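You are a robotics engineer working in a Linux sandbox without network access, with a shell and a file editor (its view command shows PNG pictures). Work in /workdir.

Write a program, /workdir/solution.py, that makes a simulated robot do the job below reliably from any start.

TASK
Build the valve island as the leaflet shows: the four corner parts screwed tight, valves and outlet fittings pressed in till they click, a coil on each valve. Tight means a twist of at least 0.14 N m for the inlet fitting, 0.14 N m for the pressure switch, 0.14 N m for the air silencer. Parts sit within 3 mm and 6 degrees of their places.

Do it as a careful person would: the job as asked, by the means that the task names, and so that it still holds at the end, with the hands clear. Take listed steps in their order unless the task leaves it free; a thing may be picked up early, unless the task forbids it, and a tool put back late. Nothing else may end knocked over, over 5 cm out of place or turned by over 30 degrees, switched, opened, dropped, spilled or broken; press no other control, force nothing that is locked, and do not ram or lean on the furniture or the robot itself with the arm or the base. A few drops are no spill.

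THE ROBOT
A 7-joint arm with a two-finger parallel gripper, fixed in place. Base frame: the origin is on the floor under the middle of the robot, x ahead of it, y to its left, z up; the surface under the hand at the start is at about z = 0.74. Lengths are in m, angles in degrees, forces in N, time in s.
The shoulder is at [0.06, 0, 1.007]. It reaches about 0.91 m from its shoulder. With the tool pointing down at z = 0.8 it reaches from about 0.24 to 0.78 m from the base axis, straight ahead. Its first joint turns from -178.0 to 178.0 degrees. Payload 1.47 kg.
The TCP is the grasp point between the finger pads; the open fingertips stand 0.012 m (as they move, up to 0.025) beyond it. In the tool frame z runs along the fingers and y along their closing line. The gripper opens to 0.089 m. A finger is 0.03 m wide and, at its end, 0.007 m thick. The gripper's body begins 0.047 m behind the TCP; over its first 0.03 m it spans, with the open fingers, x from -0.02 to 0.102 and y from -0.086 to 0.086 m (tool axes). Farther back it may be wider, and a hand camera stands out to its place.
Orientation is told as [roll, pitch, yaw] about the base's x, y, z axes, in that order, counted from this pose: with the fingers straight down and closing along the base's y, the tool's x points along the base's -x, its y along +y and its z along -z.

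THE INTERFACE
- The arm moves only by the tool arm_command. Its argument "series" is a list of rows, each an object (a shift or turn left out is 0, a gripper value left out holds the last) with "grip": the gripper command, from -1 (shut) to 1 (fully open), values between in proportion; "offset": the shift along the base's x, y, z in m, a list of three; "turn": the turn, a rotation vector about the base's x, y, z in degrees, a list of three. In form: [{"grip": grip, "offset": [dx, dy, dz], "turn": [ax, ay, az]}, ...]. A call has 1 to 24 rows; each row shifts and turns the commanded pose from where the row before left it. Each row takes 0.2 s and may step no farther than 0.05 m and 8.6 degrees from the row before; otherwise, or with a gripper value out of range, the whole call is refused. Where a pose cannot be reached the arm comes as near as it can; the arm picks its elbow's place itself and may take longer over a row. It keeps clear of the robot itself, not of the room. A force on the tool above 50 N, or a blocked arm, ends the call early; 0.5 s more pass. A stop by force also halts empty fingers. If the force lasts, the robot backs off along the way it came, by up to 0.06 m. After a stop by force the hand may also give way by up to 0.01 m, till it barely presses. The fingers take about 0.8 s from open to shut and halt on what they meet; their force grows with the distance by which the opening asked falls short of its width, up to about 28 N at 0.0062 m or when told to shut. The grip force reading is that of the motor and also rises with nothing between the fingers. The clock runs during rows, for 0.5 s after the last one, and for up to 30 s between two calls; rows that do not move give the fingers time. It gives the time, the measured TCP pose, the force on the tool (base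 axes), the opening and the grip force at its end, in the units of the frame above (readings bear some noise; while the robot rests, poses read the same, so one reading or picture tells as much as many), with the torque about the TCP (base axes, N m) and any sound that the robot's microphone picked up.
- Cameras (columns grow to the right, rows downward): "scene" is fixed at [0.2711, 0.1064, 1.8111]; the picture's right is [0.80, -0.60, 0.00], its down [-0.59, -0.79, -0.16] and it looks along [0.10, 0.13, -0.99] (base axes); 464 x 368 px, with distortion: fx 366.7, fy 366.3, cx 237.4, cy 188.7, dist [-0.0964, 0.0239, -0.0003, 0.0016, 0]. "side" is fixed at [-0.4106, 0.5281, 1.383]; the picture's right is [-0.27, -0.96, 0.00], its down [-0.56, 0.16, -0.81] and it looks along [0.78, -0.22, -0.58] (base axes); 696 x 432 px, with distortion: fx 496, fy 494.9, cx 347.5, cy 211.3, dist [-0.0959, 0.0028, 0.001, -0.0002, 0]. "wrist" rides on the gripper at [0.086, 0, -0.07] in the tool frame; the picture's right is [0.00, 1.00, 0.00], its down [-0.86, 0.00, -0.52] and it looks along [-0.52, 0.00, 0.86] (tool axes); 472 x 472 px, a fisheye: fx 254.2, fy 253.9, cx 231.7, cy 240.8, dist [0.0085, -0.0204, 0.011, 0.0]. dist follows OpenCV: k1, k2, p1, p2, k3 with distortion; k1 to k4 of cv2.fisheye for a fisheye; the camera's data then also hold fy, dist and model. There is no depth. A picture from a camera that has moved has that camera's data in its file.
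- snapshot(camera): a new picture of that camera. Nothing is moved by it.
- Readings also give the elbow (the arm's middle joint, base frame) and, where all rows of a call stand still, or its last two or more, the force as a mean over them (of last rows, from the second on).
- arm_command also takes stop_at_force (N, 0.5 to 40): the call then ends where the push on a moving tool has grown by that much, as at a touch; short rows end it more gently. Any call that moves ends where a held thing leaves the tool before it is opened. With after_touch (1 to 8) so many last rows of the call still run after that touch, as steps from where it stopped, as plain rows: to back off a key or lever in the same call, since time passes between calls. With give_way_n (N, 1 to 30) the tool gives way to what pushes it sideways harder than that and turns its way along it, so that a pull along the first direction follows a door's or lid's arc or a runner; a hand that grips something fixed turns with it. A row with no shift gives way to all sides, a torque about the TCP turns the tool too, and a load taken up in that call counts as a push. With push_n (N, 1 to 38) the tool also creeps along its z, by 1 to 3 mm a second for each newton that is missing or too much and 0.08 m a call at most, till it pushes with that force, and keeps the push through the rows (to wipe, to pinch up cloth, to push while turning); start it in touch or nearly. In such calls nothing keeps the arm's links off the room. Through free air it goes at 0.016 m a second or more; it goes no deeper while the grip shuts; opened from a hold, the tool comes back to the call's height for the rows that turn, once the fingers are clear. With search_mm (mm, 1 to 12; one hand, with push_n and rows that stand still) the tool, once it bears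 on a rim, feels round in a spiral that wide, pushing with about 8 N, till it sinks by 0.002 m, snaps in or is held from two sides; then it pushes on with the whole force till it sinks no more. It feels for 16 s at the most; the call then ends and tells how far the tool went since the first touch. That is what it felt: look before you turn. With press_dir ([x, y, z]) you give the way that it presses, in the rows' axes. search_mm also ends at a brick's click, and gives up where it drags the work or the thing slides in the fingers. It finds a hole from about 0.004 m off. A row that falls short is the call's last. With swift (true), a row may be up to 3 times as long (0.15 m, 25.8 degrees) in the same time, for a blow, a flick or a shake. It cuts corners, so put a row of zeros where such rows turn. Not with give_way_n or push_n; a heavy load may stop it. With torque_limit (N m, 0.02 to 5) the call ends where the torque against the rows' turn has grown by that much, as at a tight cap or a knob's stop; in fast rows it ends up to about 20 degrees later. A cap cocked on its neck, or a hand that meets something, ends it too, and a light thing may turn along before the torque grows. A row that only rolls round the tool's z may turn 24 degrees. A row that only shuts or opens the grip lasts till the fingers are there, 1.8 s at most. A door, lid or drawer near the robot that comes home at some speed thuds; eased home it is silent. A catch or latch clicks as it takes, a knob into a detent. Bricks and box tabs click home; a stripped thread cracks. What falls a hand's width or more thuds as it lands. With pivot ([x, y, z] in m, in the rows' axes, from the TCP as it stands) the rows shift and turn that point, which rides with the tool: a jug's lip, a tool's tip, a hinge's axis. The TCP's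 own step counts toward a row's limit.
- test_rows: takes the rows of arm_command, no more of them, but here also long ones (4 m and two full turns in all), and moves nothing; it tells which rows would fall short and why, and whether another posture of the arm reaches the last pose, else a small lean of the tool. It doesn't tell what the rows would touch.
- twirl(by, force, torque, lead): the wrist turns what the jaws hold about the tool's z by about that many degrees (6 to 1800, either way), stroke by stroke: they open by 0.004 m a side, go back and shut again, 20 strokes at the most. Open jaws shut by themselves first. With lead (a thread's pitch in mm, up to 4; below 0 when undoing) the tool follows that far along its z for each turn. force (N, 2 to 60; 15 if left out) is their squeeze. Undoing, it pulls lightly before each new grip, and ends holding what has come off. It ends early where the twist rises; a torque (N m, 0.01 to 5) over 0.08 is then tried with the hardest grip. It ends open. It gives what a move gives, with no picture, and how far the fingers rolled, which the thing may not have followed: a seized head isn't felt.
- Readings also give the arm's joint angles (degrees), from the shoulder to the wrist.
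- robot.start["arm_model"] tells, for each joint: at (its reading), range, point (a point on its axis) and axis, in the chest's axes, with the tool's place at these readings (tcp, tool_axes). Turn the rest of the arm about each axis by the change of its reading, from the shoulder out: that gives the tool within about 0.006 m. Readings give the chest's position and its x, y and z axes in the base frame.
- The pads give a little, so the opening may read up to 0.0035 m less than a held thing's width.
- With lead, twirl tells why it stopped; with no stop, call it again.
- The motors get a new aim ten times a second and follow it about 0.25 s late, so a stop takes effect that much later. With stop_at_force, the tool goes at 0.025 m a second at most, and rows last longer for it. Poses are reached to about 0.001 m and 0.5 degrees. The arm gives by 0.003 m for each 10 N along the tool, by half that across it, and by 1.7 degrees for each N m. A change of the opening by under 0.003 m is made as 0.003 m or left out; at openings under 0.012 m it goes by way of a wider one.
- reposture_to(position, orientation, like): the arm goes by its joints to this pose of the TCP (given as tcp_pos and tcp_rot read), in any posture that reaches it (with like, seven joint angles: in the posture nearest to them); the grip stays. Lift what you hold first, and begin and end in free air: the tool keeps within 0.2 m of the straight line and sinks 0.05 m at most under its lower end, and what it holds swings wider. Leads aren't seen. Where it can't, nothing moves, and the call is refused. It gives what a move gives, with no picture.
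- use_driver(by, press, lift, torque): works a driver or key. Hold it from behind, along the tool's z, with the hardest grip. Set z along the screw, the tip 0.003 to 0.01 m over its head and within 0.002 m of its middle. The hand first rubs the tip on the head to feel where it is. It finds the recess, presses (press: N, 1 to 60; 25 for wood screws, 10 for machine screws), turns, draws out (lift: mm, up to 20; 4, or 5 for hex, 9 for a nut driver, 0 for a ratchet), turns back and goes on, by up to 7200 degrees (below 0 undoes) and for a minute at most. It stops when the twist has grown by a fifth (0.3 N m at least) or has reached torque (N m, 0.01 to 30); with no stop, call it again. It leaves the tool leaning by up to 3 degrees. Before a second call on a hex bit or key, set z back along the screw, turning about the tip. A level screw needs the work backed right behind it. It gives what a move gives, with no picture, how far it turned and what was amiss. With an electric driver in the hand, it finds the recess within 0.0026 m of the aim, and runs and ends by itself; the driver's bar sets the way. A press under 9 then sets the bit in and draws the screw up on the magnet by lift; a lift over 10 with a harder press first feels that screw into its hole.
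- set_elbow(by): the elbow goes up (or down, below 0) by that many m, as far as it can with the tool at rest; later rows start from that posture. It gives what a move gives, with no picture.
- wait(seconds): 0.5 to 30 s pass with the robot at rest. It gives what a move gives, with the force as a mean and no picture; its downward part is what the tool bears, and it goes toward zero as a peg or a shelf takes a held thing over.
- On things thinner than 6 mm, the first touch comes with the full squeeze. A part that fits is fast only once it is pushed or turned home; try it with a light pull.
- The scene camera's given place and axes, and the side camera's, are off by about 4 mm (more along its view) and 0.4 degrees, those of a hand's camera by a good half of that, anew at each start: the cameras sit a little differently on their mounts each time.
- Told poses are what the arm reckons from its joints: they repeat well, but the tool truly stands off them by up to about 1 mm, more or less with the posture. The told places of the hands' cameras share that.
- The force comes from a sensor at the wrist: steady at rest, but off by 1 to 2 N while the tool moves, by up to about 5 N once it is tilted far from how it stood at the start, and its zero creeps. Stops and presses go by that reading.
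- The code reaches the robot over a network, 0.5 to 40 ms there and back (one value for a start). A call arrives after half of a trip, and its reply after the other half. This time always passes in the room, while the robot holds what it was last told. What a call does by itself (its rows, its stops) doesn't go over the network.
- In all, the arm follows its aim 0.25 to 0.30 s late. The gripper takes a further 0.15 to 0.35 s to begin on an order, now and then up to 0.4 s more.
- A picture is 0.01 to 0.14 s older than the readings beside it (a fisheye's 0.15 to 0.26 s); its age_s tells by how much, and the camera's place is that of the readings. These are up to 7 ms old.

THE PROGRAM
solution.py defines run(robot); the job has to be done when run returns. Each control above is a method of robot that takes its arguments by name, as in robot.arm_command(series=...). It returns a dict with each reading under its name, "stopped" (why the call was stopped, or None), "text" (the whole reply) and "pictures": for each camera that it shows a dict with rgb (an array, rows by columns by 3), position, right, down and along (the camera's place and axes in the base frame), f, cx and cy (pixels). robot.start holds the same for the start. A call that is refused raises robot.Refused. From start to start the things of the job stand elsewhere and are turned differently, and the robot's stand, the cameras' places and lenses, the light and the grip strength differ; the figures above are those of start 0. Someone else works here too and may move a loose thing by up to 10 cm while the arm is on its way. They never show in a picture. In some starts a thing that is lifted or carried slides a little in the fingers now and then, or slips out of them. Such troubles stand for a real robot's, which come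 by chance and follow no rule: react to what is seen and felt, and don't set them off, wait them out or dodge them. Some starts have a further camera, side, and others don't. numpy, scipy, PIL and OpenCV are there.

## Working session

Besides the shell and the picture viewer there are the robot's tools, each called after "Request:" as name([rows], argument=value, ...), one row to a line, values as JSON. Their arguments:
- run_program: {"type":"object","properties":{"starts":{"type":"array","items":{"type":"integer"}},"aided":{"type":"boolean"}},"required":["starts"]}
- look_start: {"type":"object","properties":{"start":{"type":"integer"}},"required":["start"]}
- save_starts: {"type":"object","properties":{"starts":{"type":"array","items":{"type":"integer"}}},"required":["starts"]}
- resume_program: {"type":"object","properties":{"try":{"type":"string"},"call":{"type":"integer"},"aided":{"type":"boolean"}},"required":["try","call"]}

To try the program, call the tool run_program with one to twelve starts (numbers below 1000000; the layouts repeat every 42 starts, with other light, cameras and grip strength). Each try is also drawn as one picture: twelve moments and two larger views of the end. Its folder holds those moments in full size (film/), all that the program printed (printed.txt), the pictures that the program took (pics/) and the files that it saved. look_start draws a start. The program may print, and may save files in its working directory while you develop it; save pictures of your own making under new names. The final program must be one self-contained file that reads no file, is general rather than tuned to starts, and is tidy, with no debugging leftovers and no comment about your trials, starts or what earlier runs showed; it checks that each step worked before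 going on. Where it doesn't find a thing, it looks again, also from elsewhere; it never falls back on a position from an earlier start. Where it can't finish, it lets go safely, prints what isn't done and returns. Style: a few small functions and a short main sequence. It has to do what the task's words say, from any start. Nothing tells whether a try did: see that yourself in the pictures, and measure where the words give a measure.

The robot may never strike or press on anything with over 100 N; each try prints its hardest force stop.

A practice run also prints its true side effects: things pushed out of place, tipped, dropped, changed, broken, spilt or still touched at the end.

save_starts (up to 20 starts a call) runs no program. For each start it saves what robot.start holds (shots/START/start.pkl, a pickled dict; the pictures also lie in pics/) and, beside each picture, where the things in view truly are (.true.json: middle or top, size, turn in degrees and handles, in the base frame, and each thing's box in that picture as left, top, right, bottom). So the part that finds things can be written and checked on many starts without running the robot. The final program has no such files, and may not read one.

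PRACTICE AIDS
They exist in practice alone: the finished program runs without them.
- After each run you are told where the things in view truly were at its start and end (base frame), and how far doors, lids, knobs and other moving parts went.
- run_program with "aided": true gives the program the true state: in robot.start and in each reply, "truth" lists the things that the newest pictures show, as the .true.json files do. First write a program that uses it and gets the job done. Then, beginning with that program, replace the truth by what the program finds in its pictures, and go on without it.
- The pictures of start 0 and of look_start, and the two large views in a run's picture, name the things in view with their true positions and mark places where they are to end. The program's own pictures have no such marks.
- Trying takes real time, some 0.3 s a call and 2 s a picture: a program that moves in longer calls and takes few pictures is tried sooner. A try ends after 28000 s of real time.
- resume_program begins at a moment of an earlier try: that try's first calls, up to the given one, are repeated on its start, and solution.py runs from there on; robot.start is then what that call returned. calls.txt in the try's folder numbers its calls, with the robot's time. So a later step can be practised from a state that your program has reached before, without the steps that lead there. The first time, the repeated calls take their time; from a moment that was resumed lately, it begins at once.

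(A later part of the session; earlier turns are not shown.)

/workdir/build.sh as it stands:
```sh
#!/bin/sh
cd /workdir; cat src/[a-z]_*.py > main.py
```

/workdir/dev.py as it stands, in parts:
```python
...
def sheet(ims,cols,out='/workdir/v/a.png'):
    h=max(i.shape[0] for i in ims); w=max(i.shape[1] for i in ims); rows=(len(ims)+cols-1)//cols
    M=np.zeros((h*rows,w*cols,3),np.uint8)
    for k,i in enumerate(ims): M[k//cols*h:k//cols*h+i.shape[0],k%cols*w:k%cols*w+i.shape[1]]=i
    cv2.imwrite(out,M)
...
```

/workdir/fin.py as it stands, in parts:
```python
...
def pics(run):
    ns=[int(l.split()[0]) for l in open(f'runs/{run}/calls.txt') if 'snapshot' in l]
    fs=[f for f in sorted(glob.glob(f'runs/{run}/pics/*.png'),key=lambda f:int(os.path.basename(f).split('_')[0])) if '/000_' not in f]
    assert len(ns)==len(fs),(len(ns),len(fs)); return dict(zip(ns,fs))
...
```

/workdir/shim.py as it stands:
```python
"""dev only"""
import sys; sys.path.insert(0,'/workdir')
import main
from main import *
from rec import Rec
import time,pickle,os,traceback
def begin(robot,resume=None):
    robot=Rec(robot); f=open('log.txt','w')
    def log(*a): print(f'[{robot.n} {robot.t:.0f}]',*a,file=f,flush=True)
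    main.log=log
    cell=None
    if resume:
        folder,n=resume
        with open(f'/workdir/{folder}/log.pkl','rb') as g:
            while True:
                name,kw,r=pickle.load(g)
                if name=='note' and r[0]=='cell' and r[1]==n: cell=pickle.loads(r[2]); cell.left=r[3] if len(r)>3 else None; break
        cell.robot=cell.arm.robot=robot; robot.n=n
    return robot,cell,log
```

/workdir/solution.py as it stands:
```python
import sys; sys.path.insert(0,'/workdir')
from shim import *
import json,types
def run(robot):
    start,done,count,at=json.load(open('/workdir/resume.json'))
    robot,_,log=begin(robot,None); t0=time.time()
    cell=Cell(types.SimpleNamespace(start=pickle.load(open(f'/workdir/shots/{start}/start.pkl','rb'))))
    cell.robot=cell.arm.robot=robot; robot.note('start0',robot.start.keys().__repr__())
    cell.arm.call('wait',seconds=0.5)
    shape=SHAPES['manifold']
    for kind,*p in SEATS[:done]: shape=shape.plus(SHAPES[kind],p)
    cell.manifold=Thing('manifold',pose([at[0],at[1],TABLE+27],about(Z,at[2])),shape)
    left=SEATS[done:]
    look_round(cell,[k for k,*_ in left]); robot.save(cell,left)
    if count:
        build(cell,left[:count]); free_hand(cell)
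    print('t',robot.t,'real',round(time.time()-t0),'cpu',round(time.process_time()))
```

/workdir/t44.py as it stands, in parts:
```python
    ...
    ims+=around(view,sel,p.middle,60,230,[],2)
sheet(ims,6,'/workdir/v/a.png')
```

```bash
cd /workdir && cut -c1-330 runs/039_start8406/log.txt | head -90
```

```text
[6 550]   options [(1.64, [398.0, 272.0]), (0.24, [381.0, 262.0]), (0.23, [499.0, 288.0])]
[6 550]   options [(1.64, [398.0, 272.0]), (0.74, [365.0, 297.0]), (0.69, [432.0, 246.0])]
[20 578] calibrated 0.92
[36 599] elbow 14 -26.5 [ 0.7 -0.9 -0.5]
[38 600]   stations [0.59 0.46 0.48 0.33 0.36]
[38 600] survey 17 of 18 green valve [393, 478, 751] 0.00 q0.80 e0.63; coil [158, 300, 751] 0.00 q0.56 e0.89; orange fitting [486, 6, 747] -0.00 q0.44 e0.83
[38 600] MOUNT ('inlet', -113, -40, -9)
[38 600] TROUBLE no inlet was found
[41 636]   options [(1.42, [395.0, 274.0]), (0.33, [388.0, 281.0]), (0.21, [399.0, 290.0])]
[41 636]   options [(1.42, [395.0, 274.0]), (0.59, [362.0, 300.0]), (0.53, [428.0, 248.0])]
[65 667]   stations [0.55 0.43 0.44 0.3  0.33]
[65 667] survey 1 of 1 inlet [807, 217, 757] -1.00 q0.28 e0.77
[65 667] MOUNT ('inlet', -113, -40, -9)
[65 667]  plan inlet [807. 217. 757.] up -1.0 cost 0.46 True 36 [ 17. 763. 771. 329.   0. -25.] -> [ 16. 552. 785.  84.  -0.  65.]
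[67 700] elbow 12 -20.3 [-0.2  0.5  0.3]
[72 707]   merits [1.36 1.34] [np.float64(0.55), np.float64(0.53)]
[72 707]   seen inlet [806.4 216.6 778.5] up -1.0 moved 0.9
[76 715]   grip 24.8 for 23.9 short 0 F [-0.49 -0.54  0.47]
[76 715]   held off [-0.63  0.04  0.15]
[81 729] elbow 83 -20.6 [-1.1  0.3 -1.5]
[83 730]   in hand 0.94 slid [-0.   0.1 -0.2]
[85 735]   set down [-0.4  0.5 -0.4] F [-0.6 -0.5  1.2]
[88 740]  plan inlet [592. 140. 768.] up -0.0 cost 0.27 True 36 [ 14. 549. 787.  86.   0. -35.] -> [ 13. 550. 788. 268.   0.  55.]
[92 751]   merits [1.51 1.55] [np.float64(0.64), np.float64(0.67)]
[92 751]   seen inlet [590.4 162.1 767.5] up -0.0 moved 2.3
[96 759]   grip 25.1 for 23.9 short 0 F [-0.58 -0.58  0.98]
[96 759]   held off [-0.04 -0.33  0.37]
[101 771] elbow 35 18.5 [-0.4 -0.9  0.2]
[103 772]   in hand 0.64 slid [-0.   0.2 -0.1]
[105 776]   set down [-0.1 -0.  -0.9] F [-1.  -0.2  1.1]
[108 781]  plan inlet [593. 139. 778.] up 1.0 cost 0.0 True 33 [ 15. 550. 809.  55.   0.   0.] -> []
[113 791]   merits [1.48 1.53] [np.float64(0.62), np.float64(0.66)]
[113 791]   seen inlet [592.6 139.3 756. ] up 1.0 moved 0.1
[117 799]   grip 20.8 for 21.5 short 0 F [-0.89 -0.58  0.69]
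[117 799]   held off [-0.37 -0.57 -0.05]
[121 805]   manifold 0.94 [-0.19 -0.26  0.03] yaw -0.01
[124 808]   manifold 0.89 [0.12 0.08 0.24] yaw 0.02
[124 808]   in hand 0.82 slid [-0.   0.1 -0.1]
[125 810]   over (0, 0) h 11.19 off [0.14 0.05] F [-0.4  0.7 -0.1] 
[126 813]   pushed h 5.19 off [0.67 0.45] F [ 0.9  0.5 -5.5] 
[126 813]   circle [20]
[127 874]   twirl h 0.10 off [0.96 0.53] F [ 0.4  0.9 -0.6]  147.4 ['fingers rolled: 970.0', 'strokes: 6']
[128 896]   twirl h -0.70 off [-0.09  0.98] F [-0.7  0.7 -0.4]  75.7 ['fingers rolled: 85.0', 'strokes: 3', 'stopped: the twist at the wrist rose to the torque asked for']
[132 901]   manifold 0.95 [-0.31 -0.23 -0.02] yaw 0.17
[132 901]   seated 0.85 [ 0.01  0.03 -0.74]
```

```bash
cd /workdir && ./mkfinal.sh && cp final.py solution.py && cp solution.py sol_040.py && python -c "import solution" && awk 'length>120' solution.py | wc -l && grep -n "DEV\|log(" solution.py | head; python -m pyflakes solution.py; wc -l solution.py
```

```text
unused top ['_', 'run']
unused methods []
unused attrs set()
1751 lines; longest 120 ; triple blanks 0 ; longest functions [(24, 'grasps_along'), (26, 'find_parts'), (27, 'enter'), (30, 'fit'), (34, 'match_edges'), (39, 'take')]
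3 2; 3 2; 3 3; 3 3; 3 2; 3 2; 3 3; 3 2; 3 3; 3 2; 3 3; 0
385:        red, _, blue = np.log(view.sample(pixels) + 0.05).T
471:        light = np.log(cv2.GaussianBlur(view.rgb.mean(2), (0, 0), 1.5) + 9)
513:    orange_side, blue_side = np.log((red + 0.05) / (blue + 0.05)).reshape(2, -1).mean(1)
566:    light, scores = np.log(rgb + 0.05).astype(np.float32), []
567:    for wanted, (shade, hue) in zip(np.log(PALETTE + 0.05), SHADING):
572:        scores.append(float(np.log(abs(np.linalg.det(axes)))) - 0.5 * np.einsum("...k,...k", error, error))
1034:    tint = np.log(rgb / np.median(rgb.reshape(-1, 3), 0))
1750 solution.py
python3.13: No module named pyflakes
```

Request:
run_program(starts=[8412,8413,8414,8415,8416,8417,8418,8419,8420,8421,8422,8423])

```text
start 8412: the program ran to its end; ended at 1835 s after 731 calls; force stops 0; side effects: none; picture: runs/040_start8412/film.png
truly, at the start (base frame, m): valve manifold middle [0.405, 0.356, 0.753], turned -109.0 degrees; solenoid coil middle [0.047, 0.549, 0.767], turned -81.0 degrees; solenoid coil middle [0.086, 0.525, 0.767], turned 90.0 degrees; solenoid coil middle [0.144, 0.475, 0.767], turned -91.0 degrees; solenoid coil middle [0.218, 0.499, 0.767], turned -25.0 degrees; air valve middle [0.19, 0.68, 0.781], turned -52.0 degrees; outlet fitting middle [0.493, 0.153, 0.761], turned -45.0 degrees; outlet fitting middle [0.535, 0.196, 0.761], turned -45.0 degrees; air valve middle [0.264, 0.585, 0.781], turned -52.0 degrees; outlet fitting middle [0.517, 0.038, 0.747], turned -63.0 degrees; outlet fitting middle [0.578, 0.153, 0.761], turned -45.0 degrees; air valve middle [0.227, 0.632, 0.781], turned -52.0 degrees; outlet fitting middle [0.448, 0.116, 0.747], turned -135.0 degrees;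 outlet fitting middle [0.583, -0.03, 0.747], turned -62.0 degrees; air valve middle [0.301, 0.537, 0.781], turned -52.0 degrees; outlet fitting middle [0.62, 0.026, 0.761], turned -45.0 degrees
truly, at the end (base frame, m): valve manifold middle [0.405, 0.355, 0.753], turned -110.0 degrees; solenoid coil middle [0.396, 0.291, 0.812], turned 29.0 degrees; solenoid coil middle [0.41, 0.332, 0.812], turned -139.0 degrees; solenoid coil middle [0.438, 0.411, 0.812], turned -131.0 degrees; solenoid coil middle [0.423, 0.371, 0.812], turned -64.0 degrees; air valve middle [0.398, 0.335, 0.793], turned -110.0 degrees; outlet fitting middle [0.377, 0.432, 0.773], turned 9.0 degrees; outlet fitting middle [0.447, 0.318, 0.773], turned -168.0 degrees; air valve middle [0.412, 0.375, 0.792], turned -110.0 degrees; outlet fitting middle [0.335, 0.313, 0.773], turned -138.0 degrees; outlet fitting middle [0.461, 0.358, 0.773], turned -148.0 degrees; air valve middle [0.427, 0.415, 0.792], turned -110.0 degrees; outlet fitting middle [0.349, 0.353, 0.773], turned -151.0 degrees; outlet fitting middle [0.433, 0.279, 0.773], turned -45.0 degrees; air valve middle [0.384, 0.296, 0.793], turned -110.0 degrees; outlet fitting middle [0.363, 0.393, 0.773], turned 34.0 degrees
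Looking round again: the part slipped out of the jaws.
The valve island is built.

start 8413: the program ran to its end; ended at 1983 s after 823 calls; force stops 0; side effects: none; picture: runs/040_start8413/film.png
truly, at the start (base frame, m): valve manifold middle [0.313, 0.435, 0.753], turned 72.0 degrees; solenoid coil middle [0.269, 0.582, 0.751], turned -148.0 degrees; solenoid coil middle [0.1, 0.613, 0.767], turned -43.0 degrees; solenoid coil middle [0.022, 0.611, 0.767], turned -177.0 degrees; solenoid coil middle [0.08, 0.517, 0.767], turned -113.0 degrees; air valve middle [0.105, 0.758, 0.781], turned -47.0 degrees; outlet fitting middle [0.422, 0.224, 0.761], turned -45.0 degrees; outlet fitting middle [0.465, 0.266, 0.761], turned -45.0 degrees; air valve middle [0.187, 0.671, 0.781], turned -47.0 degrees; outlet fitting middle [0.465, 0.182, 0.761], turned -45.0 degrees; outlet fitting middle [0.507, 0.224, 0.761], turned -45.0 degrees; air valve middle [0.146, 0.715, 0.781], turned -47.0 degrees; outlet fitting middle [0.418, 0.136, 0.747], turned -179.0 degrees; outlet fitting middle [0.391, 0.168, 0.747], turned -16.0 degrees; air valve middle [0.229, 0.628, 0.781], turned -47.0 degrees; outlet fitting middle [0.477, 0.077, 0.747], turned -73.0 degrees
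truly, at the end (base frame, m): valve manifold middle [0.311, 0.434, 0.753], turned 73.0 degrees; solenoid coil middle [0.318, 0.498, 0.812], turned -91.0 degrees; solenoid coil middle [0.281, 0.377, 0.812], turned 55.0 degrees; solenoid coil middle [0.293, 0.417, 0.812], turned -97.0 degrees; solenoid coil middle [0.306, 0.458, 0.812], turned -157.0 degrees; air valve middle [0.317, 0.454, 0.793], turned 73.0 degrees; outlet fitting middle [0.341, 0.359, 0.773], turned -170.0 degrees; outlet fitting middle [0.242, 0.39, 0.773], turned 65.0 degrees; air valve middle [0.304, 0.414, 0.793], turned 73.0 degrees; outlet fitting middle [0.354, 0.399, 0.773], turned -162.0 degrees; outlet fitting middle [0.255, 0.43, 0.773], turned 55.0 degrees; air valve middle [0.292, 0.374, 0.793], turned 73.0 degrees; outlet fitting middle [0.379, 0.479, 0.773], turned -8.0 degrees; outlet fitting middle [0.28, 0.51, 0.773], turned -39.0 degrees; air valve middle [0.329, 0.494, 0.793], turned 73.0 degrees; outlet fitting middle [0.366, 0.439, 0.773], turned 166.0 degrees
Looking round again: the part slipped out of the jaws.
Looking round again: the part slipped out of the jaws.
The valve island is built.

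start 8414: the program ran to its end; ended at 1715 s after 708 calls; force stops 0; side effects: none; picture: runs/040_start8414/film.png
truly, at the start (base frame, m): valve manifold middle [0.41, 0.326, 0.753], turned -145.0 degrees; solenoid coil middle [0.109, 0.49, 0.767], turned -147.0 degrees; solenoid coil middle [0.187, 0.334, 0.751], turned 100.0 degrees; solenoid coil middle [0.199, 0.512, 0.767], turned -92.0 degrees; solenoid coil middle [0.245, 0.344, 0.751], turned 17.0 degrees; air valve middle [0.194, 0.641, 0.781], turned -43.0 degrees; outlet fitting middle [0.528, 0.118, 0.761], turned -45.0 degrees; outlet fitting middle [0.574, 0.241, 0.747], turned 6.0 degrees; air valve middle [0.282, 0.559, 0.781], turned -43.0 degrees; outlet fitting middle [0.571, 0.076, 0.761], turned -45.0 degrees; outlet fitting middle [0.613, 0.118, 0.761], turned -45.0 degrees; air valve middle [0.238, 0.6, 0.781], turned -43.0 degrees; outlet fitting middle [0.6, -0.045, 0.747], turned -171.0 degrees; outlet fitting middle [0.656, 0.076, 0.761], turned -45.0 degrees; air valve middle [0.374, 0.478, 0.774], turned -35.0 degrees; outlet fitting middle [0.546, 0.006, 0.747], turned 120.0 degrees
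truly, at the end (base frame, m): valve manifold middle [0.409, 0.326, 0.753], turned -145.0 degrees; solenoid coil middle [0.434, 0.328, 0.812], turned 178.0 degrees; solenoid coil middle [0.364, 0.28, 0.812], turned -161.0 degrees; solenoid coil middle [0.468, 0.352, 0.812], turned -118.0 degrees; solenoid coil middle [0.399, 0.303, 0.812], turned -56.0 degrees; air valve middle [0.461, 0.362, 0.792], turned -145.0 degrees; outlet fitting middle [0.397, 0.38, 0.773], turned 119.0 degrees; outlet fitting middle [0.387, 0.247, 0.773], turned -137.0 degrees; air valve middle [0.427, 0.338, 0.792], turned -145.0 degrees; outlet fitting middle [0.431, 0.404, 0.773], turned 102.0 degrees; outlet fitting middle [0.456, 0.295, 0.773], turned -30.0 degrees; air valve middle [0.392, 0.314, 0.793], turned -145.0 degrees; outlet fitting middle [0.328, 0.332, 0.773], turned 106.0 degrees; outlet fitting middle [0.422, 0.271, 0.773], turned -52.0 degrees; air valve middle [0.357, 0.29, 0.792], turned -145.0 degrees; outlet fitting middle [0.362, 0.356, 0.773], turned -41.0 degrees
Looking round again: the coil is not where it was.
The valve island is built.

start 8415: the program ran to its end; ended at 1935 s after 766 calls; force stops 0; side effects: none; picture: runs/040_start8415/film.png
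truly, at the start (base frame, m): valve manifold middle [0.221, 0.454, 0.753], turned -67.0 degrees; solenoid coil middle [-0.068, 0.574, 0.767], turned 3.0 degrees; solenoid coil middle [-0.025, 0.487, 0.751], turned 135.0 degrees; solenoid coil middle [-0.114, 0.696, 0.767], turned -112.0 degrees; solenoid coil middle [0.043, 0.604, 0.767], turned 96.0 degrees; air valve middle [-0.012, 0.786, 0.781], turned -44.0 degrees; outlet fitting middle [0.259, 0.221, 0.747], turned 55.0 degrees; outlet fitting middle [0.359, 0.302, 0.761], turned -45.0 degrees; air valve middle [0.074, 0.702, 0.781], turned -44.0 degrees; outlet fitting middle [0.305, 0.187, 0.747], turned -135.0 degrees; outlet fitting middle [0.401, 0.259, 0.761], turned -45.0 degrees; air valve middle [0.031, 0.744, 0.781], turned -44.0 degrees; outlet fitting middle [0.443, 0.133, 0.761], turned -52.0 degrees; outlet fitting middle [0.443, 0.217, 0.761], turned -45.0 degrees; air valve middle [0.117, 0.66, 0.781], turned -44.0 degrees; outlet fitting middle [0.329, 0.15, 0.747], turned -179.0 degrees
truly, at the end (base frame, m): valve manifold middle [0.221, 0.454, 0.753], turned -67.0 degrees; solenoid coil middle [0.223, 0.478, 0.812], turned -145.0 degrees; solenoid coil middle [0.257, 0.401, 0.812], turned -179.0 degrees; solenoid coil middle [0.24, 0.44, 0.812], turned -63.0 degrees; solenoid coil middle [0.207, 0.517, 0.812], turned 70.0 degrees; air valve middle [0.196, 0.512, 0.792], turned -67.0 degrees; outlet fitting middle [0.165, 0.452, 0.773], turned -10.0 degrees; outlet fitting middle [0.293, 0.416, 0.773], turned -11.0 degrees; air valve middle [0.213, 0.473, 0.793], turned -67.0 degrees; outlet fitting middle [0.181, 0.414, 0.773], turned 58.0 degrees; outlet fitting middle [0.243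, 0.532, 0.773], turned 145.0 degrees; air valve middle [0.229, 0.435, 0.792], turned -67.0 degrees; outlet fitting middle [0.148, 0.491, 0.773], turned -153.0 degrees; outlet fitting middle [0.277, 0.455, 0.773], turned 40.0 degrees; air valve middle [0.246, 0.396, 0.793], turned -67.0 degrees; outlet fitting middle [0.198, 0.375, 0.773], turned 16.0 degrees
The valve island is built.

start 8416: the program ran to its end; ended at 2260 s after 948 calls; force stops 0; side effects: none; picture: runs/040_start8416/film.png
truly, at the start (base frame, m): valve manifold middle [0.464, 0.314, 0.753], turned -131.0 degrees; solenoid coil middle [0.088, 0.535, 0.767], turned -89.0 degrees; solenoid coil middle [0.116, 0.479, 0.767], turned 75.0 degrees; solenoid coil middle [0.226, 0.579, 0.767], turned 117.0 degrees; solenoid coil middle [0.257, 0.497, 0.767], turned 43.0 degrees; air valve middle [0.207, 0.645, 0.781], turned -45.0 degrees; outlet fitting middle [0.498, 0.054, 0.747], turned -180.0 degrees; outlet fitting middle [0.571, 0.16, 0.761], turned -45.0 degrees; air valve middle [0.11, 0.377, 0.751], turned 30.0 degrees; outlet fitting middle [0.571, 0.076, 0.761], turned -45.0 degrees; outlet fitting middle [0.613, 0.118, 0.761], turned -45.0 degrees; air valve middle [0.273, 0.351, 0.751], turned 32.0 degrees; outlet fitting middle [0.613, 0.033, 0.761], turned -45.0 degrees; outlet fitting middle [0.656, 0.076, 0.761], turned -45.0 degrees; air valve middle [0.4, 0.443, 0.751], turned 173.0 degrees; outlet fitting middle [0.655, -0.009, 0.761], turned -45.0 degrees
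truly, at the end (base frame, m): valve manifold middle [0.463, 0.314, 0.753], turned -131.0 degrees; solenoid coil middle [0.431, 0.258, 0.812], turned 163.0 degrees; solenoid coil middle [0.459, 0.29, 0.812], turned -15.0 degrees; solenoid coil middle [0.487, 0.322, 0.812], turned -31.0 degrees; solenoid coil middle [0.514, 0.354, 0.812], turned 152.0 degrees; air valve middle [0.505, 0.361, 0.793], turned -131.0 degrees; outlet fitting middle [0.383, 0.301, 0.773], turned -60.0 degrees; outlet fitting middle [0.544, 0.327, 0.773], turned 50.0 degrees; air valve middle [0.477, 0.33, 0.793], turned -131.0 degrees; outlet fitting middle [0.438, 0.364, 0.773], turned 156.0 degrees; outlet fitting middle [0.516, 0.296, 0.773], turned 5.0 degrees; air valve middle [0.45, 0.298, 0.793], turned -131.0 degrees; outlet fitting middle [0.466, 0.396, 0.773], turned 162.0 degrees; outlet fitting middle [0.489, 0.264, 0.773], turned 2.0 degrees; air valve middle [0.422, 0.266, 0.793], turned -131.0 degrees; outlet fitting middle [0.411, 0.333, 0.773], turned -176.0 degrees
Looking round again: the part slipped out of the jaws.
Looking round again: the part slipped out of the jaws.
Looking round again: the green valve is not where it was.
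Looking round again: the part slipped out of the jaws.
Looking round again: the part slipped out of the jaws.
The valve island is built.

start 8417: the program ran to its end; ended at 2063 s after 818 calls; force stops 0; side effects: none; picture: runs/040_start8417/film.png
truly, at the start (base frame, m): valve manifold middle [0.44, -0.084, 0.753], turned -25.0 degrees; solenoid coil middle [0.44, 0.233, 0.767], turned -176.0 degrees; solenoid coil middle [0.359, 0.153, 0.767], turned 71.0 degrees; solenoid coil middle [0.324, 0.325, 0.767], turned -38.0 degrees; solenoid coil middle [0.508, 0.058, 0.751], turned -102.0 degrees; air valve middle [0.502, 0.31, 0.781], turned -90.0 degrees; outlet fitting middle [0.291, -0.297, 0.747], turned 36.0 degrees; outlet fitting middle [0.464, -0.229, 0.747], turned -82.0 degrees; air valve middle [0.436, 0.053, 0.751], turned -28.0 degrees; outlet fitting middle [0.357, -0.35, 0.761], turned -90.0 degrees; outlet fitting middle [0.417, -0.35, 0.761], turned -90.0 degrees; air valve middle [0.502, 0.25, 0.781], turned -90.0 degrees; outlet fitting middle [0.357, -0.41, 0.761], turned -90.0 degrees; outlet fitting middle [0.417, -0.41, 0.761], turned -90.0 degrees; air valve middle [0.502, 0.13, 0.781], turned -90.0 degrees; outlet fitting middle [0.291, -0.482, 0.747], turned -138.0 degrees
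truly, at the end (base frame, m): valve manifold middle [0.44, -0.085, 0.753], turned -25.0 degrees; solenoid coil middle [0.426, -0.065, 0.812], turned 83.0 degrees; solenoid coil middle [0.388, -0.048, 0.812], turned 8.0 degrees; solenoid coil middle [0.464, -0.083, 0.812], turned 10.0 degrees; solenoid coil middle [0.502, -0.1, 0.812], turned 3.0 degrees; air valve middle [0.459, -0.093, 0.792], turned -25.0 degrees; outlet fitting middle [0.437, -0.141, 0.773], turned -24.0 degrees; outlet fitting middle [0.519, -0.064, 0.773], turned 74.0 degrees; air valve middle [0.421, -0.076, 0.793], turned -25.0 degrees; outlet fitting middle [0.399, -0.123, 0.773], turned -9.0 degrees; outlet fitting middle [0.48, -0.046, 0.773], turned 171.0 degrees; air valve middle [0.383, -0.058, 0.792], turned -25.0 degrees; outlet fitting middle [0.361, -0.106, 0.773], turned 12.0 degrees; outlet fitting middle [0.442, -0.029, 0.773], turned -179.0 degrees; air valve middle [0.497, -0.111, 0.793], turned -25.0 degrees; outlet fitting middle [0.475, -0.158, 0.773], turned -164.0 degrees
Looking round again: the part slipped out of the jaws.
Looking round again: the part slipped out of the jaws.
The valve island is built.

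start 8418: the program ran to its end; ended at 1697 s after 702 calls; force stops 0; side effects: none; picture: runs/040_start8418/film.png
truly, at the start (base frame, m): valve manifold middle [0.408, -0.054, 0.753], turned 173.0 degrees; solenoid coil middle [0.302, 0.087, 0.751], turned -7.0 degrees; solenoid coil middle [0.444, 0.27, 0.767], turned 153.0 degrees; solenoid coil middle [0.329, 0.256, 0.767], turned -165.0 degrees; solenoid coil middle [0.415, 0.221, 0.767], turned 153.0 degrees; air valve middle [0.508, 0.307, 0.781], turned -94.0 degrees; outlet fitting middle [0.357, -0.307, 0.761], turned -90.0 degrees; outlet fitting middle [0.417, -0.307, 0.761], turned -90.0 degrees; air valve middle [0.45, 0.051, 0.751], turned -117.0 degrees; outlet fitting middle [0.357, -0.367, 0.761], turned -90.0 degrees; outlet fitting middle [0.417, -0.367, 0.761], turned -90.0 degrees; air valve middle [0.504, 0.247, 0.781], turned -94.0 degrees; outlet fitting middle [0.357, -0.427, 0.761], turned -90.0 degrees; outlet fitting middle [0.297, -0.469, 0.747], turned 95.0 degrees; air valve middle [0.496, 0.127, 0.781], turned -94.0 degrees; outlet fitting middle [0.298, -0.389, 0.747], turned 83.0 degrees
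truly, at the end (base frame, m): valve manifold middle [0.408, -0.054, 0.753], turned 173.0 degrees; solenoid coil middle [0.344, -0.058, 0.812], turned -81.0 degrees; solenoid coil middle [0.385, -0.064, 0.812], turned -125.0 degrees; solenoid coil middle [0.469, -0.074, 0.812], turned 1.0 degrees; solenoid coil middle [0.428, -0.068, 0.812], turned -35.0 degrees; air valve middle [0.387, -0.052, 0.793], turned 173.0 degrees; outlet fitting middle [0.394, 0.0, 0.773], turned -35.0 degrees; outlet fitting middle [0.464, -0.113, 0.773], turned 158.0 degrees; air valve middle [0.429, -0.057, 0.793], turned 173.0 degrees; outlet fitting middle [0.477, -0.01, 0.773], turned -81.0 degrees; outlet fitting middle [0.423, -0.108, 0.773], turned 148.0 degrees; air valve middle [0.471, -0.062, 0.793], turned 173.0 degrees; outlet fitting middle [0.435, -0.005, 0.773], turned -58.0 degrees; outlet fitting middle [0.339, -0.098, 0.773], turned -106.0 degrees; air valve middle [0.346, -0.046, 0.792], turned 173.0 degrees; outlet fitting middle [0.352, 0.005, 0.773], turned 125.0 degrees
The valve island is built.

start 8419: the program ran to its end; ended at 1819 s after 751 calls; force stops 0; side effects: none; picture: runs/040_start8419/film.png
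truly, at the start (base frame, m): valve manifold middle [0.467, 0.12, 0.753], turned -90.0 degrees; solenoid coil middle [0.347, 0.344, 0.767], turned 23.0 degrees; solenoid coil middle [0.403, 0.475, 0.767], turned 119.0 degrees; solenoid coil middle [0.424, 0.399, 0.767], turned -67.0 degrees; solenoid coil middle [0.387, 0.267, 0.751], turned 31.0 degrees; air valve middle [0.486, 0.515, 0.781], turned -91.0 degrees; outlet fitting middle [0.294, -0.182, 0.747], turned -82.0 degrees; outlet fitting middle [0.417, -0.09, 0.761], turned -90.0 degrees; air valve middle [0.485, 0.395, 0.781], turned -91.0 degrees; outlet fitting middle [0.357, -0.15, 0.761], turned -90.0 degrees; outlet fitting middle [0.466, -0.035, 0.747], turned 36.0 degrees; air valve middle [0.31, 0.254, 0.751], turned 148.0 degrees; outlet fitting middle [0.357, -0.21, 0.761], turned -90.0 degrees; outlet fitting middle [0.293, -0.094, 0.747], turned 167.0 degrees; air valve middle [0.588, 0.266, 0.751], turned 55.0 degrees; outlet fitting middle [0.357, -0.27, 0.761], turned -90.0 degrees
truly, at the end (base frame, m): valve manifold middle [0.466, 0.12, 0.753], turned -90.0 degrees; solenoid coil middle [0.478, 0.141, 0.812], turned -107.0 degrees; solenoid coil middle [0.479, 0.098, 0.812], turned -59.0 degrees; solenoid coil middle [0.478, 0.183, 0.812], turned -166.0 degrees; solenoid coil middle [0.479, 0.056, 0.812], turned -15.0 degrees; air valve middle [0.466, 0.183, 0.792], turned -90.0 degrees; outlet fitting middle [0.415, 0.057, 0.773], turned -29.0 degrees; outlet fitting middle [0.518, 0.141, 0.773], turned -147.0 degrees; air valve middle [0.467, 0.141, 0.793], turned -90.0 degrees; outlet fitting middle [0.414, 0.183, 0.773], turned -62.0 degrees; outlet fitting middle [0.519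, 0.099, 0.773], turned 29.0 degrees; air valve middle [0.467, 0.099, 0.793], turned -90.0 degrees; outlet fitting middle [0.414, 0.141, 0.773], turned -34.0 degrees; outlet fitting middle [0.519, 0.057, 0.773], turned -134.0 degrees; air valve middle [0.467, 0.057, 0.793], turned -90.0 degrees; outlet fitting middle [0.415, 0.099, 0.773], turned 19.0 degrees
The valve island is built.

start 8420: the program ran to its end; ended at 2114 s after 874 calls; force stops 0; side effects: none; picture: runs/040_start8420/film.png
truly, at the start (base frame, m): valve manifold middle [0.586, 0.082, 0.753], turned 4.0 degrees; solenoid coil middle [0.501, 0.4, 0.767], turned -172.0 degrees; solenoid coil middle [0.553, 0.52, 0.767], turned -102.0 degrees; solenoid coil middle [0.596, 0.392, 0.767], turned 118.0 degrees; solenoid coil middle [0.463, 0.506, 0.767], turned -30.0 degrees; air valve middle [0.648, 0.517, 0.781], turned -87.0 degrees; outlet fitting middle [0.442, -0.149, 0.747], turned 103.0 degrees; outlet fitting middle [0.62, -0.04, 0.747], turned -167.0 degrees; air valve middle [0.681, 0.233, 0.751], turned -78.0 degrees; outlet fitting middle [0.441, -0.107, 0.747], turned 47.0 degrees; outlet fitting middle [0.441, -0.258, 0.747], turned 8.0 degrees; air valve middle [0.651, 0.457, 0.781], turned -87.0 degrees; outlet fitting middle [0.507, -0.21, 0.761], turned -90.0 degrees; outlet fitting middle [0.567, -0.21, 0.761], turned -90.0 degrees; air valve middle [0.441, 0.23, 0.751], turned -95.0 degrees; outlet fitting middle [0.507, -0.27, 0.761], turned -90.0 degrees
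truly, at the end (base frame, m): valve manifold middle [0.585, 0.082, 0.753], turned 4.0 degrees; solenoid coil middle [0.563, 0.092, 0.812], turned -126.0 degrees; solenoid coil middle [0.606, 0.096, 0.812], turned -141.0 degrees; solenoid coil middle [0.522, 0.089, 0.812], turned 22.0 degrees; solenoid coil middle [0.648, 0.099, 0.812], turned 95.0 degrees; air valve middle [0.606, 0.083, 0.793], turned 4.0 degrees; outlet fitting middle [0.652, 0.035, 0.773], turned -81.0 degrees; outlet fitting middle [0.645, 0.138, 0.773], turned -41.0 degrees; air valve middle [0.564, 0.081, 0.793], turned 4.0 degrees; outlet fitting middle [0.61, 0.032, 0.773], turned -27.0 degrees; outlet fitting middle [0.561, 0.132, 0.773], turned 18.0 degrees; air valve middle [0.523, 0.078, 0.793], turned 4.0 degrees; outlet fitting middle [0.526, 0.026, 0.773], turned -33.0 degrees; outlet fitting middle [0.519, 0.129, 0.773], turned -133.0 degrees; air valve middle [0.648, 0.087, 0.793], turned 4.0 degrees; outlet fitting middle [0.568, 0.029, 0.773], turned -22.0 degrees
Looking round again: the part slipped out of the jaws.
Looking round again: the part slipped out of the jaws.
The valve island is built.

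start 8421: the program ran to its end; ended at 1599 s after 675 calls; force stops 0; side effects: none; picture: runs/040_start8421/film.png
truly, at the start (base frame, m): valve manifold middle [0.405, 0.416, 0.753], turned 36.0 degrees; solenoid coil middle [0.225, 0.577, 0.767], turned 122.0 degrees; solenoid coil middle [0.314, 0.509, 0.751], turned -132.0 degrees; solenoid coil middle [0.18, 0.663, 0.767], turned 133.0 degrees; solenoid coil middle [0.079, 0.58, 0.767], turned -45.0 degrees; air valve middle [0.171, 0.751, 0.781], turned -45.0 degrees; outlet fitting middle [0.493, 0.224, 0.761], turned -45.0 degrees; outlet fitting middle [0.535, 0.266, 0.761], turned -45.0 degrees; air valve middle [0.256, 0.666, 0.781], turned -45.0 degrees; outlet fitting middle [0.495, 0.13, 0.747], turned -14.0 degrees; outlet fitting middle [0.578, 0.224, 0.761], turned -45.0 degrees; air valve middle [0.214, 0.708, 0.781], turned -45.0 degrees; outlet fitting middle [0.554, 0.069, 0.747], turned 96.0 degrees; outlet fitting middle [0.62, 0.182, 0.761], turned -45.0 degrees; air valve middle [0.299, 0.624, 0.781], turned -45.0 degrees; outlet fitting middle [0.62, 0.097, 0.761], turned -45.0 degrees
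truly, at the end (base frame, m): valve manifold middle [0.405, 0.416, 0.753], turned 36.0 degrees; solenoid coil middle [0.347, 0.389, 0.812], turned 42.0 degrees; solenoid coil middle [0.449, 0.463, 0.812], turned -146.0 degrees; solenoid coil middle [0.38, 0.413, 0.812], turned 172.0 degrees; solenoid coil middle [0.415, 0.438, 0.812], turned 52.0 degrees; air valve middle [0.354, 0.379, 0.793], turned 36.0 degrees; outlet fitting middle [0.384, 0.337, 0.773], turned -96.0 degrees; outlet fitting middle [0.392, 0.47, 0.773], turned 103.0 degrees; air valve middle [0.388, 0.404, 0.793], turned 36.0 degrees; outlet fitting middle [0.487, 0.41, 0.773], turned 140.0 degrees; outlet fitting middle [0.426, 0.495, 0.773], turned 103.0 degrees; air valve middle [0.422, 0.428, 0.792], turned 36.0 degrees; outlet fitting middle [0.453, 0.386, 0.773], turned -84.0 degrees; outlet fitting middle [0.358, 0.445, 0.773], turned -151.0 degrees; air valve middle [0.456, 0.453, 0.792], turned 36.0 degrees; outlet fitting middle [0.418, 0.361, 0.773], turned -75.0 degrees
The valve island is built.

start 8422: the program ran to its end; ended at 2179 s after 829 calls; force stops 0; side effects: none; picture: runs/040_start8422/film.png
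truly, at the start (base frame, m): valve manifold middle [0.429, 0.386, 0.753], turned -147.0 degrees; solenoid coil middle [0.289, 0.44, 0.751], turned -65.0 degrees; solenoid coil middle [0.109, 0.499, 0.751], turned 178.0 degrees; solenoid coil middle [0.326, 0.53, 0.767], turned -95.0 degrees; solenoid coil middle [0.18, 0.577, 0.767], turned 107.0 degrees; air valve middle [0.231, 0.708, 0.781], turned -46.0 degrees; outlet fitting middle [0.568, 0.299, 0.747], turned -132.0 degrees; outlet fitting middle [0.496, 0.127, 0.747], turned 49.0 degrees; air valve middle [0.314, 0.622, 0.781], turned -46.0 degrees; outlet fitting middle [0.587, 0.04, 0.747], turned -11.0 degrees; outlet fitting middle [0.613, 0.189, 0.761], turned -45.0 degrees; air valve middle [0.273, 0.665, 0.781], turned -46.0 degrees; outlet fitting middle [0.613, 0.104, 0.761], turned -45.0 degrees; outlet fitting middle [0.656, 0.146, 0.761], turned -45.0 degrees; air valve middle [0.228, 0.353, 0.751], turned 42.0 degrees; outlet fitting middle [0.533, 0.102, 0.747], turned -34.0 degrees
truly, at the end (base frame, m): valve manifold middle [0.429, 0.386, 0.753], turned -147.0 degrees; solenoid coil middle [0.418, 0.365, 0.812], turned -109.0 degrees; solenoid coil middle [0.383, 0.341, 0.812], turned -76.0 degrees; solenoid coil middle [0.453, 0.388, 0.812], turned 20.0 degrees; solenoid coil middle [0.489, 0.411, 0.812], turned -46.0 degrees; air valve middle [0.412, 0.374, 0.793], turned -147.0 degrees; outlet fitting middle [0.383, 0.417, 0.773], turned 59.0 degrees; outlet fitting middle [0.405, 0.308, 0.773], turned -41.0 degrees; air valve middle [0.447, 0.398, 0.792], turned -147.0 degrees; outlet fitting middle [0.418, 0.441, 0.773], turned 137.0 degrees; outlet fitting middle [0.475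, 0.354, 0.773], turned 17.0 degrees; air valve middle [0.482, 0.421, 0.793], turned -147.0 degrees; outlet fitting middle [0.453, 0.464, 0.773], turned -174.0 degrees; outlet fitting middle [0.51, 0.377, 0.773], turned 62.0 degrees; air valve middle [0.377, 0.351, 0.793], turned -147.0 degrees; outlet fitting middle [0.348, 0.394, 0.773], turned -55.0 degrees
The valve island is built.

start 8423: the program ran to its end; ended at 1751 s after 715 calls; force stops 0; side effects: none; picture: runs/040_start8423/film.png
truly, at the start (base frame, m): valve manifold middle [0.443, 0.163, 0.753], turned 6.0 degrees; solenoid coil middle [0.428, 0.401, 0.767], turned -12.0 degrees; solenoid coil middle [0.377, 0.508, 0.767], turned 23.0 degrees; solenoid coil middle [0.33, 0.381, 0.767], turned 79.0 degrees; solenoid coil middle [0.364, 0.303, 0.767], turned -125.0 degrees; air valve middle [0.498, 0.515, 0.781], turned -89.0 degrees; outlet fitting middle [0.479, -0.036, 0.747], turned 33.0 degrees; outlet fitting middle [0.417, -0.09, 0.761], turned -90.0 degrees; air valve middle [0.5, 0.395, 0.781], turned -89.0 degrees; outlet fitting middle [0.289, -0.12, 0.747], turned 17.0 degrees; outlet fitting middle [0.29, -0.217, 0.747], turned -49.0 degrees; air valve middle [0.499, 0.455, 0.781], turned -89.0 degrees; outlet fitting middle [0.293, -0.276, 0.747], turned 42.0 degrees; outlet fitting middle [0.293, -0.166, 0.747], turned 69.0 degrees; air valve middle [0.501, 0.335, 0.781], turned -89.0 degrees; outlet fitting middle [0.357, -0.27, 0.761], turned -90.0 degrees
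truly, at the end (base frame, m): valve manifold middle [0.442, 0.163, 0.753], turned 6.0 degrees; solenoid coil middle [0.378, 0.169, 0.812], turned 13.0 degrees; solenoid coil middle [0.462, 0.178, 0.812], turned -130.0 degrees; solenoid coil middle [0.504, 0.181, 0.812], turned -123.0 degrees; solenoid coil middle [0.42, 0.173, 0.812], turned -112.0 degrees; air valve middle [0.463, 0.166, 0.793], turned 6.0 degrees; outlet fitting middle [0.469, 0.114, 0.773], turned 107.0 degrees; outlet fitting middle [0.416, 0.213, 0.773], turned -63.0 degrees; air valve middle [0.421, 0.161, 0.793], turned 6.0 degrees; outlet fitting middle [0.51, 0.118, 0.773], turned 135.0 degrees; outlet fitting middle [0.5, 0.221, 0.773], turned -110.0 degrees; air valve middle [0.38, 0.157, 0.792], turned 6.0 degrees; outlet fitting middle [0.427, 0.109, 0.773], turned 79.0 degrees; outlet fitting middle [0.458, 0.217, 0.773], turned 55.0 degrees; air valve middle [0.505, 0.17, 0.793], turned 6.0 degrees; outlet fitting middle [0.385, 0.105, 0.773], turned 99.0 degrees
The valve island is built.
```

```bash
cd /workdir && ls runs/040_start8412 runs/040_start8412/film; cat > t46.py <<'EOF'
from fin import *
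ims=[]
for s in range(8412,8424):
    run=f'040_start{s}'; P=pics(run); n=max(P)
    i=cv2.imread(P[n]); cv2.putText(i,str(s),(4,20),0,.7,(0,255,255),2); ims.append(cv2.resize(i[:390],None,fx=0.8,fy=0.8,interpolation=cv2.INTER_AREA))
sheet(ims,4,'/workdir/v/a.png')
EOF
python t46.py
```

```text
runs/040_start8412:
calls.txt
film
film.png
pics
printed.txt
solution.py

runs/040_start8412/film:
00_0s.png
01_19s.png
02_85s.png
03_170s.png
04_234s.png
05_378s.png
06_527s.png
07_821s.png
08_1025s.png
09_1265s.png
10_1727s.png
11_1835s.png
```

View /workdir/runs/040_start8416/film.png

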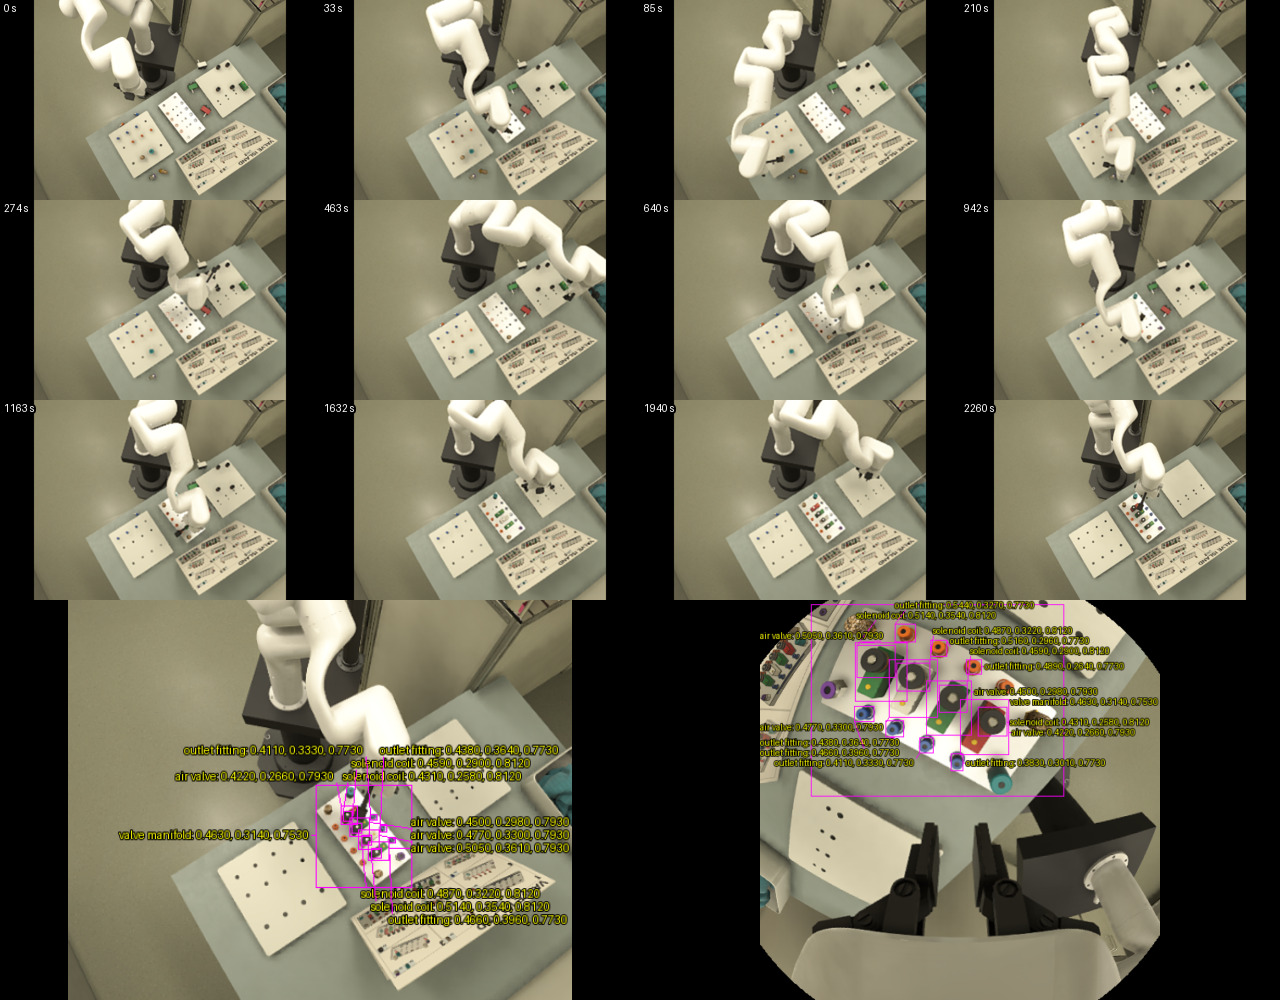

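View /workdir/v/a.png

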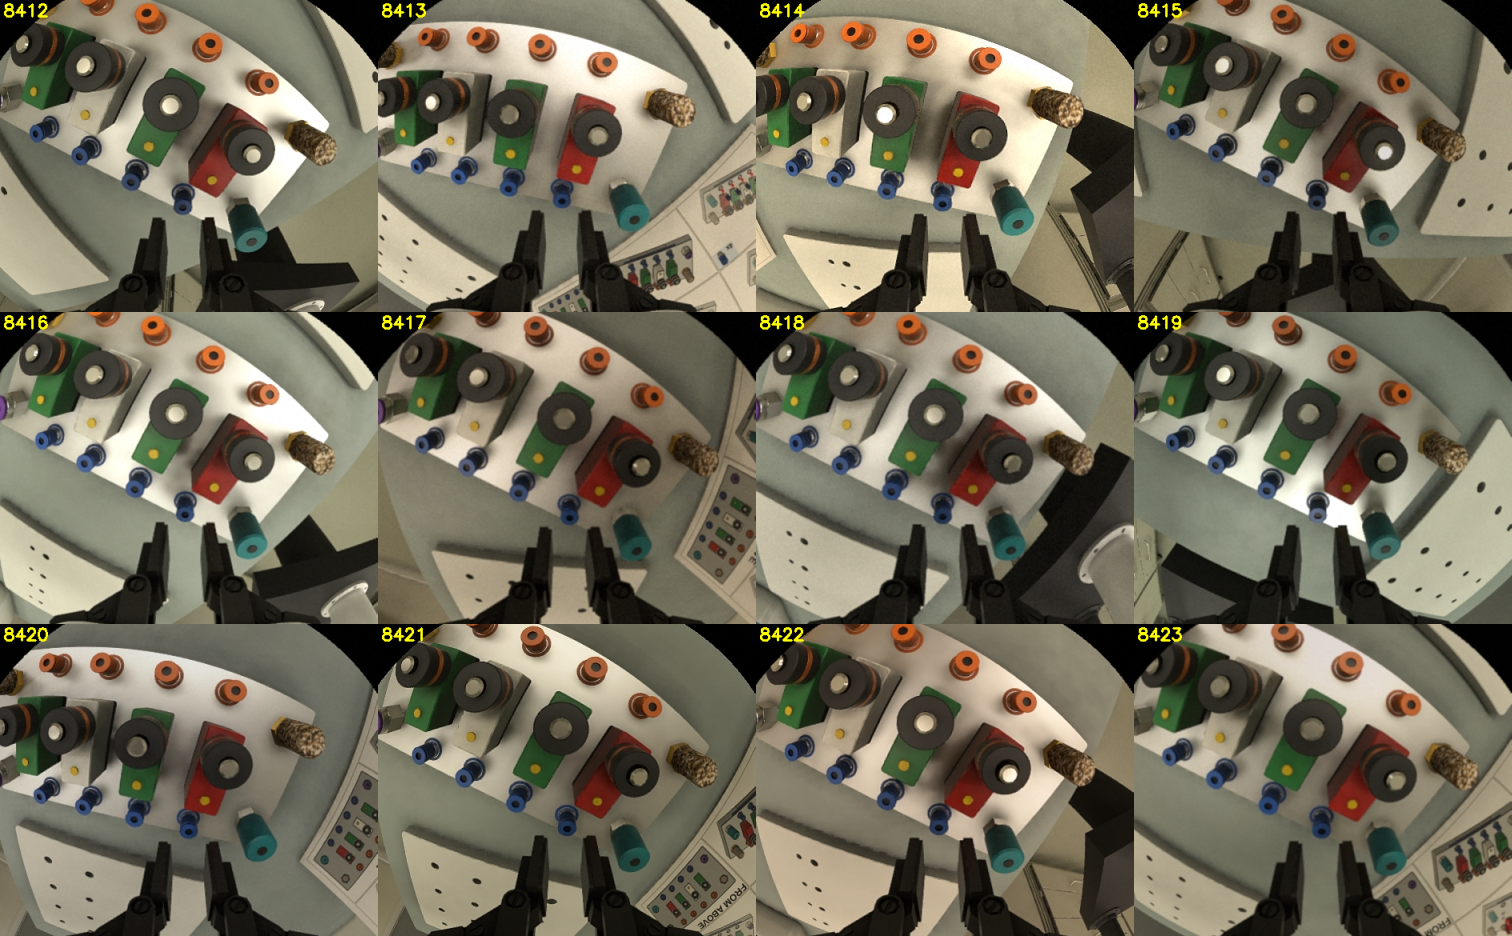

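```bash
cd /workdir && cat > t47.py <<'EOF'
import numpy as np
E={
8412:((405,355,-110),"396,291 410,332 438,411 423,371","398,335 412,375 427,415 384,296","377,432 447,318 335,313 461,358 349,353 433,279 363,393"),
8413:((311,434,73),"318,498 281,377 293,417 306,458","317,454 304,414 292,374 329,494","341,359 242,390 354,399 255,430 379,479 280,510 366,439"),
8414:((409,326,-145),"434,328 364,280 468,352 399,303","461,362 427,338 392,314 357,290","397,380 387,247 431,404 456,295 328,332 422,271 362,356"),
8415:((221,454,-67),"223,478 257,401 240,440 207,517","196,512 213,473 229,435 246,396","165,452 293,416 181,414 243,532 148,491 277,455 198,375"),
8416:((463,314,-131),"431,258 459,290 487,322 514,354","505,361 477,330 450,298 422,266","383,301 544,327 438,364 516,296 466,396 489,264 411,333"),
8417:((440,-85,-25),"426,-65 388,-48 464,-83 502,-100","459,-93 421,-76 383,-58 497,-111","437,-141 519,-64 399,-123 480,-46 361,-106 442,-29 475,-158"),
8418:((408,-54,173),"344,-58 385,-64 469,-74 428,-68","387,-52 429,-57 471,-62 346,-46","394,0 464,-113 477,-10 423,-108 435,-5 339,-98 352,5"),
8419:((466,120,-90),"478,141 479,98 478,183 479,56","466,183 467,141 467,99 467,57","415,57 518,141 414,183 519,99 414,141 519,57 415,99"),
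8420:((585,82,4),"563,92 606,96 522,89 648,99","606,83 564,81 523,78 648,87","652,35 645,138 610,32 561,132 526,26 519,129 568,29"),
8421:((405,416,36),"347,389 449,463 380,413 415,438","354,379 388,404 422,428 456,453","384,337 392,470 487,410 426,495 453,386 358,445 418,361"),
8422:((429,386,-147),"418,365 383,341 453,388 489,411","412,374 447,398 482,421 377,351","383,417 405,308 418,441 475,354 453,464 510,377 348,394"),
8423:((442,163,6),"378,169 462,178 504,181 420,173","463,166 421,161 380,157 505,170","469,114 416,213 510,118 500,221 427,109 458,217 385,105")}
for s,((x,y,a),*G) in E.items():
    a=np.radians(a); R=np.array([[np.cos(a),-np.sin(a)],[np.sin(a),np.cos(a)]]); out=[]
    for g,ys in zip(G,([12],[0],[52,-52])):
        P=(np.array([eval(p) for p in g.split()])-[x,y])@R; S=np.array([(u,v) for u in (-63,-21,21,63) for v in ys])
        D=np.linalg.norm(P[:,None]-S,axis=2); assert len(set(D.argmin(1)))==len(P); out.append(D.min(1).max().round(1))
    print(s,out)
EOF
python t47.py | sed 's/np.float64//g'; for s in $(seq 8412 8423); do echo $s slips $(grep -c slipped runs/040_start$s/printed.txt) twirls $(grep -c twirl runs/040_start$s/calls.txt); done; cmp solution.py runs/040_start8423/solution.py && echo same
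```

```text
8412 [(1.4), (0.9), (1.2)]
8413 [(0.6), (0.9), (1.4)]
8414 [(1.2), (0.8), (0.9)]
8415 [(0.8), (0.4), (1.3)]
8416 [(1.2), (0.9), (1.3)]
8417 [(0.8), (0.9), (1.3)]
8418 [(1.0), (0.6), (0.5)]
8419 [(1.4), (1.0), (1.0)]
8420 [(1.2), (0.9), (0.8)]
8421 [(1.0), (0.3), (1.1)]
8422 [(1.0), (1.1), (1.3)]
8423 [(0.9), (0.9), (0.9)]
8412 slips 1 twirls 8
8413 slips 2 twirls 6
8414 slips 0 twirls 6
8415 slips 0 twirls 6
8416 slips 4 twirls 6
8417 slips 2 twirls 6
8418 slips 0 twirls 6
8419 slips 0 twirls 6
8420 slips 2 twirls 8
8421 slips 0 twirls 7
8422 slips 0 twirls 7
8423 slips 0 twirls 6
same
```

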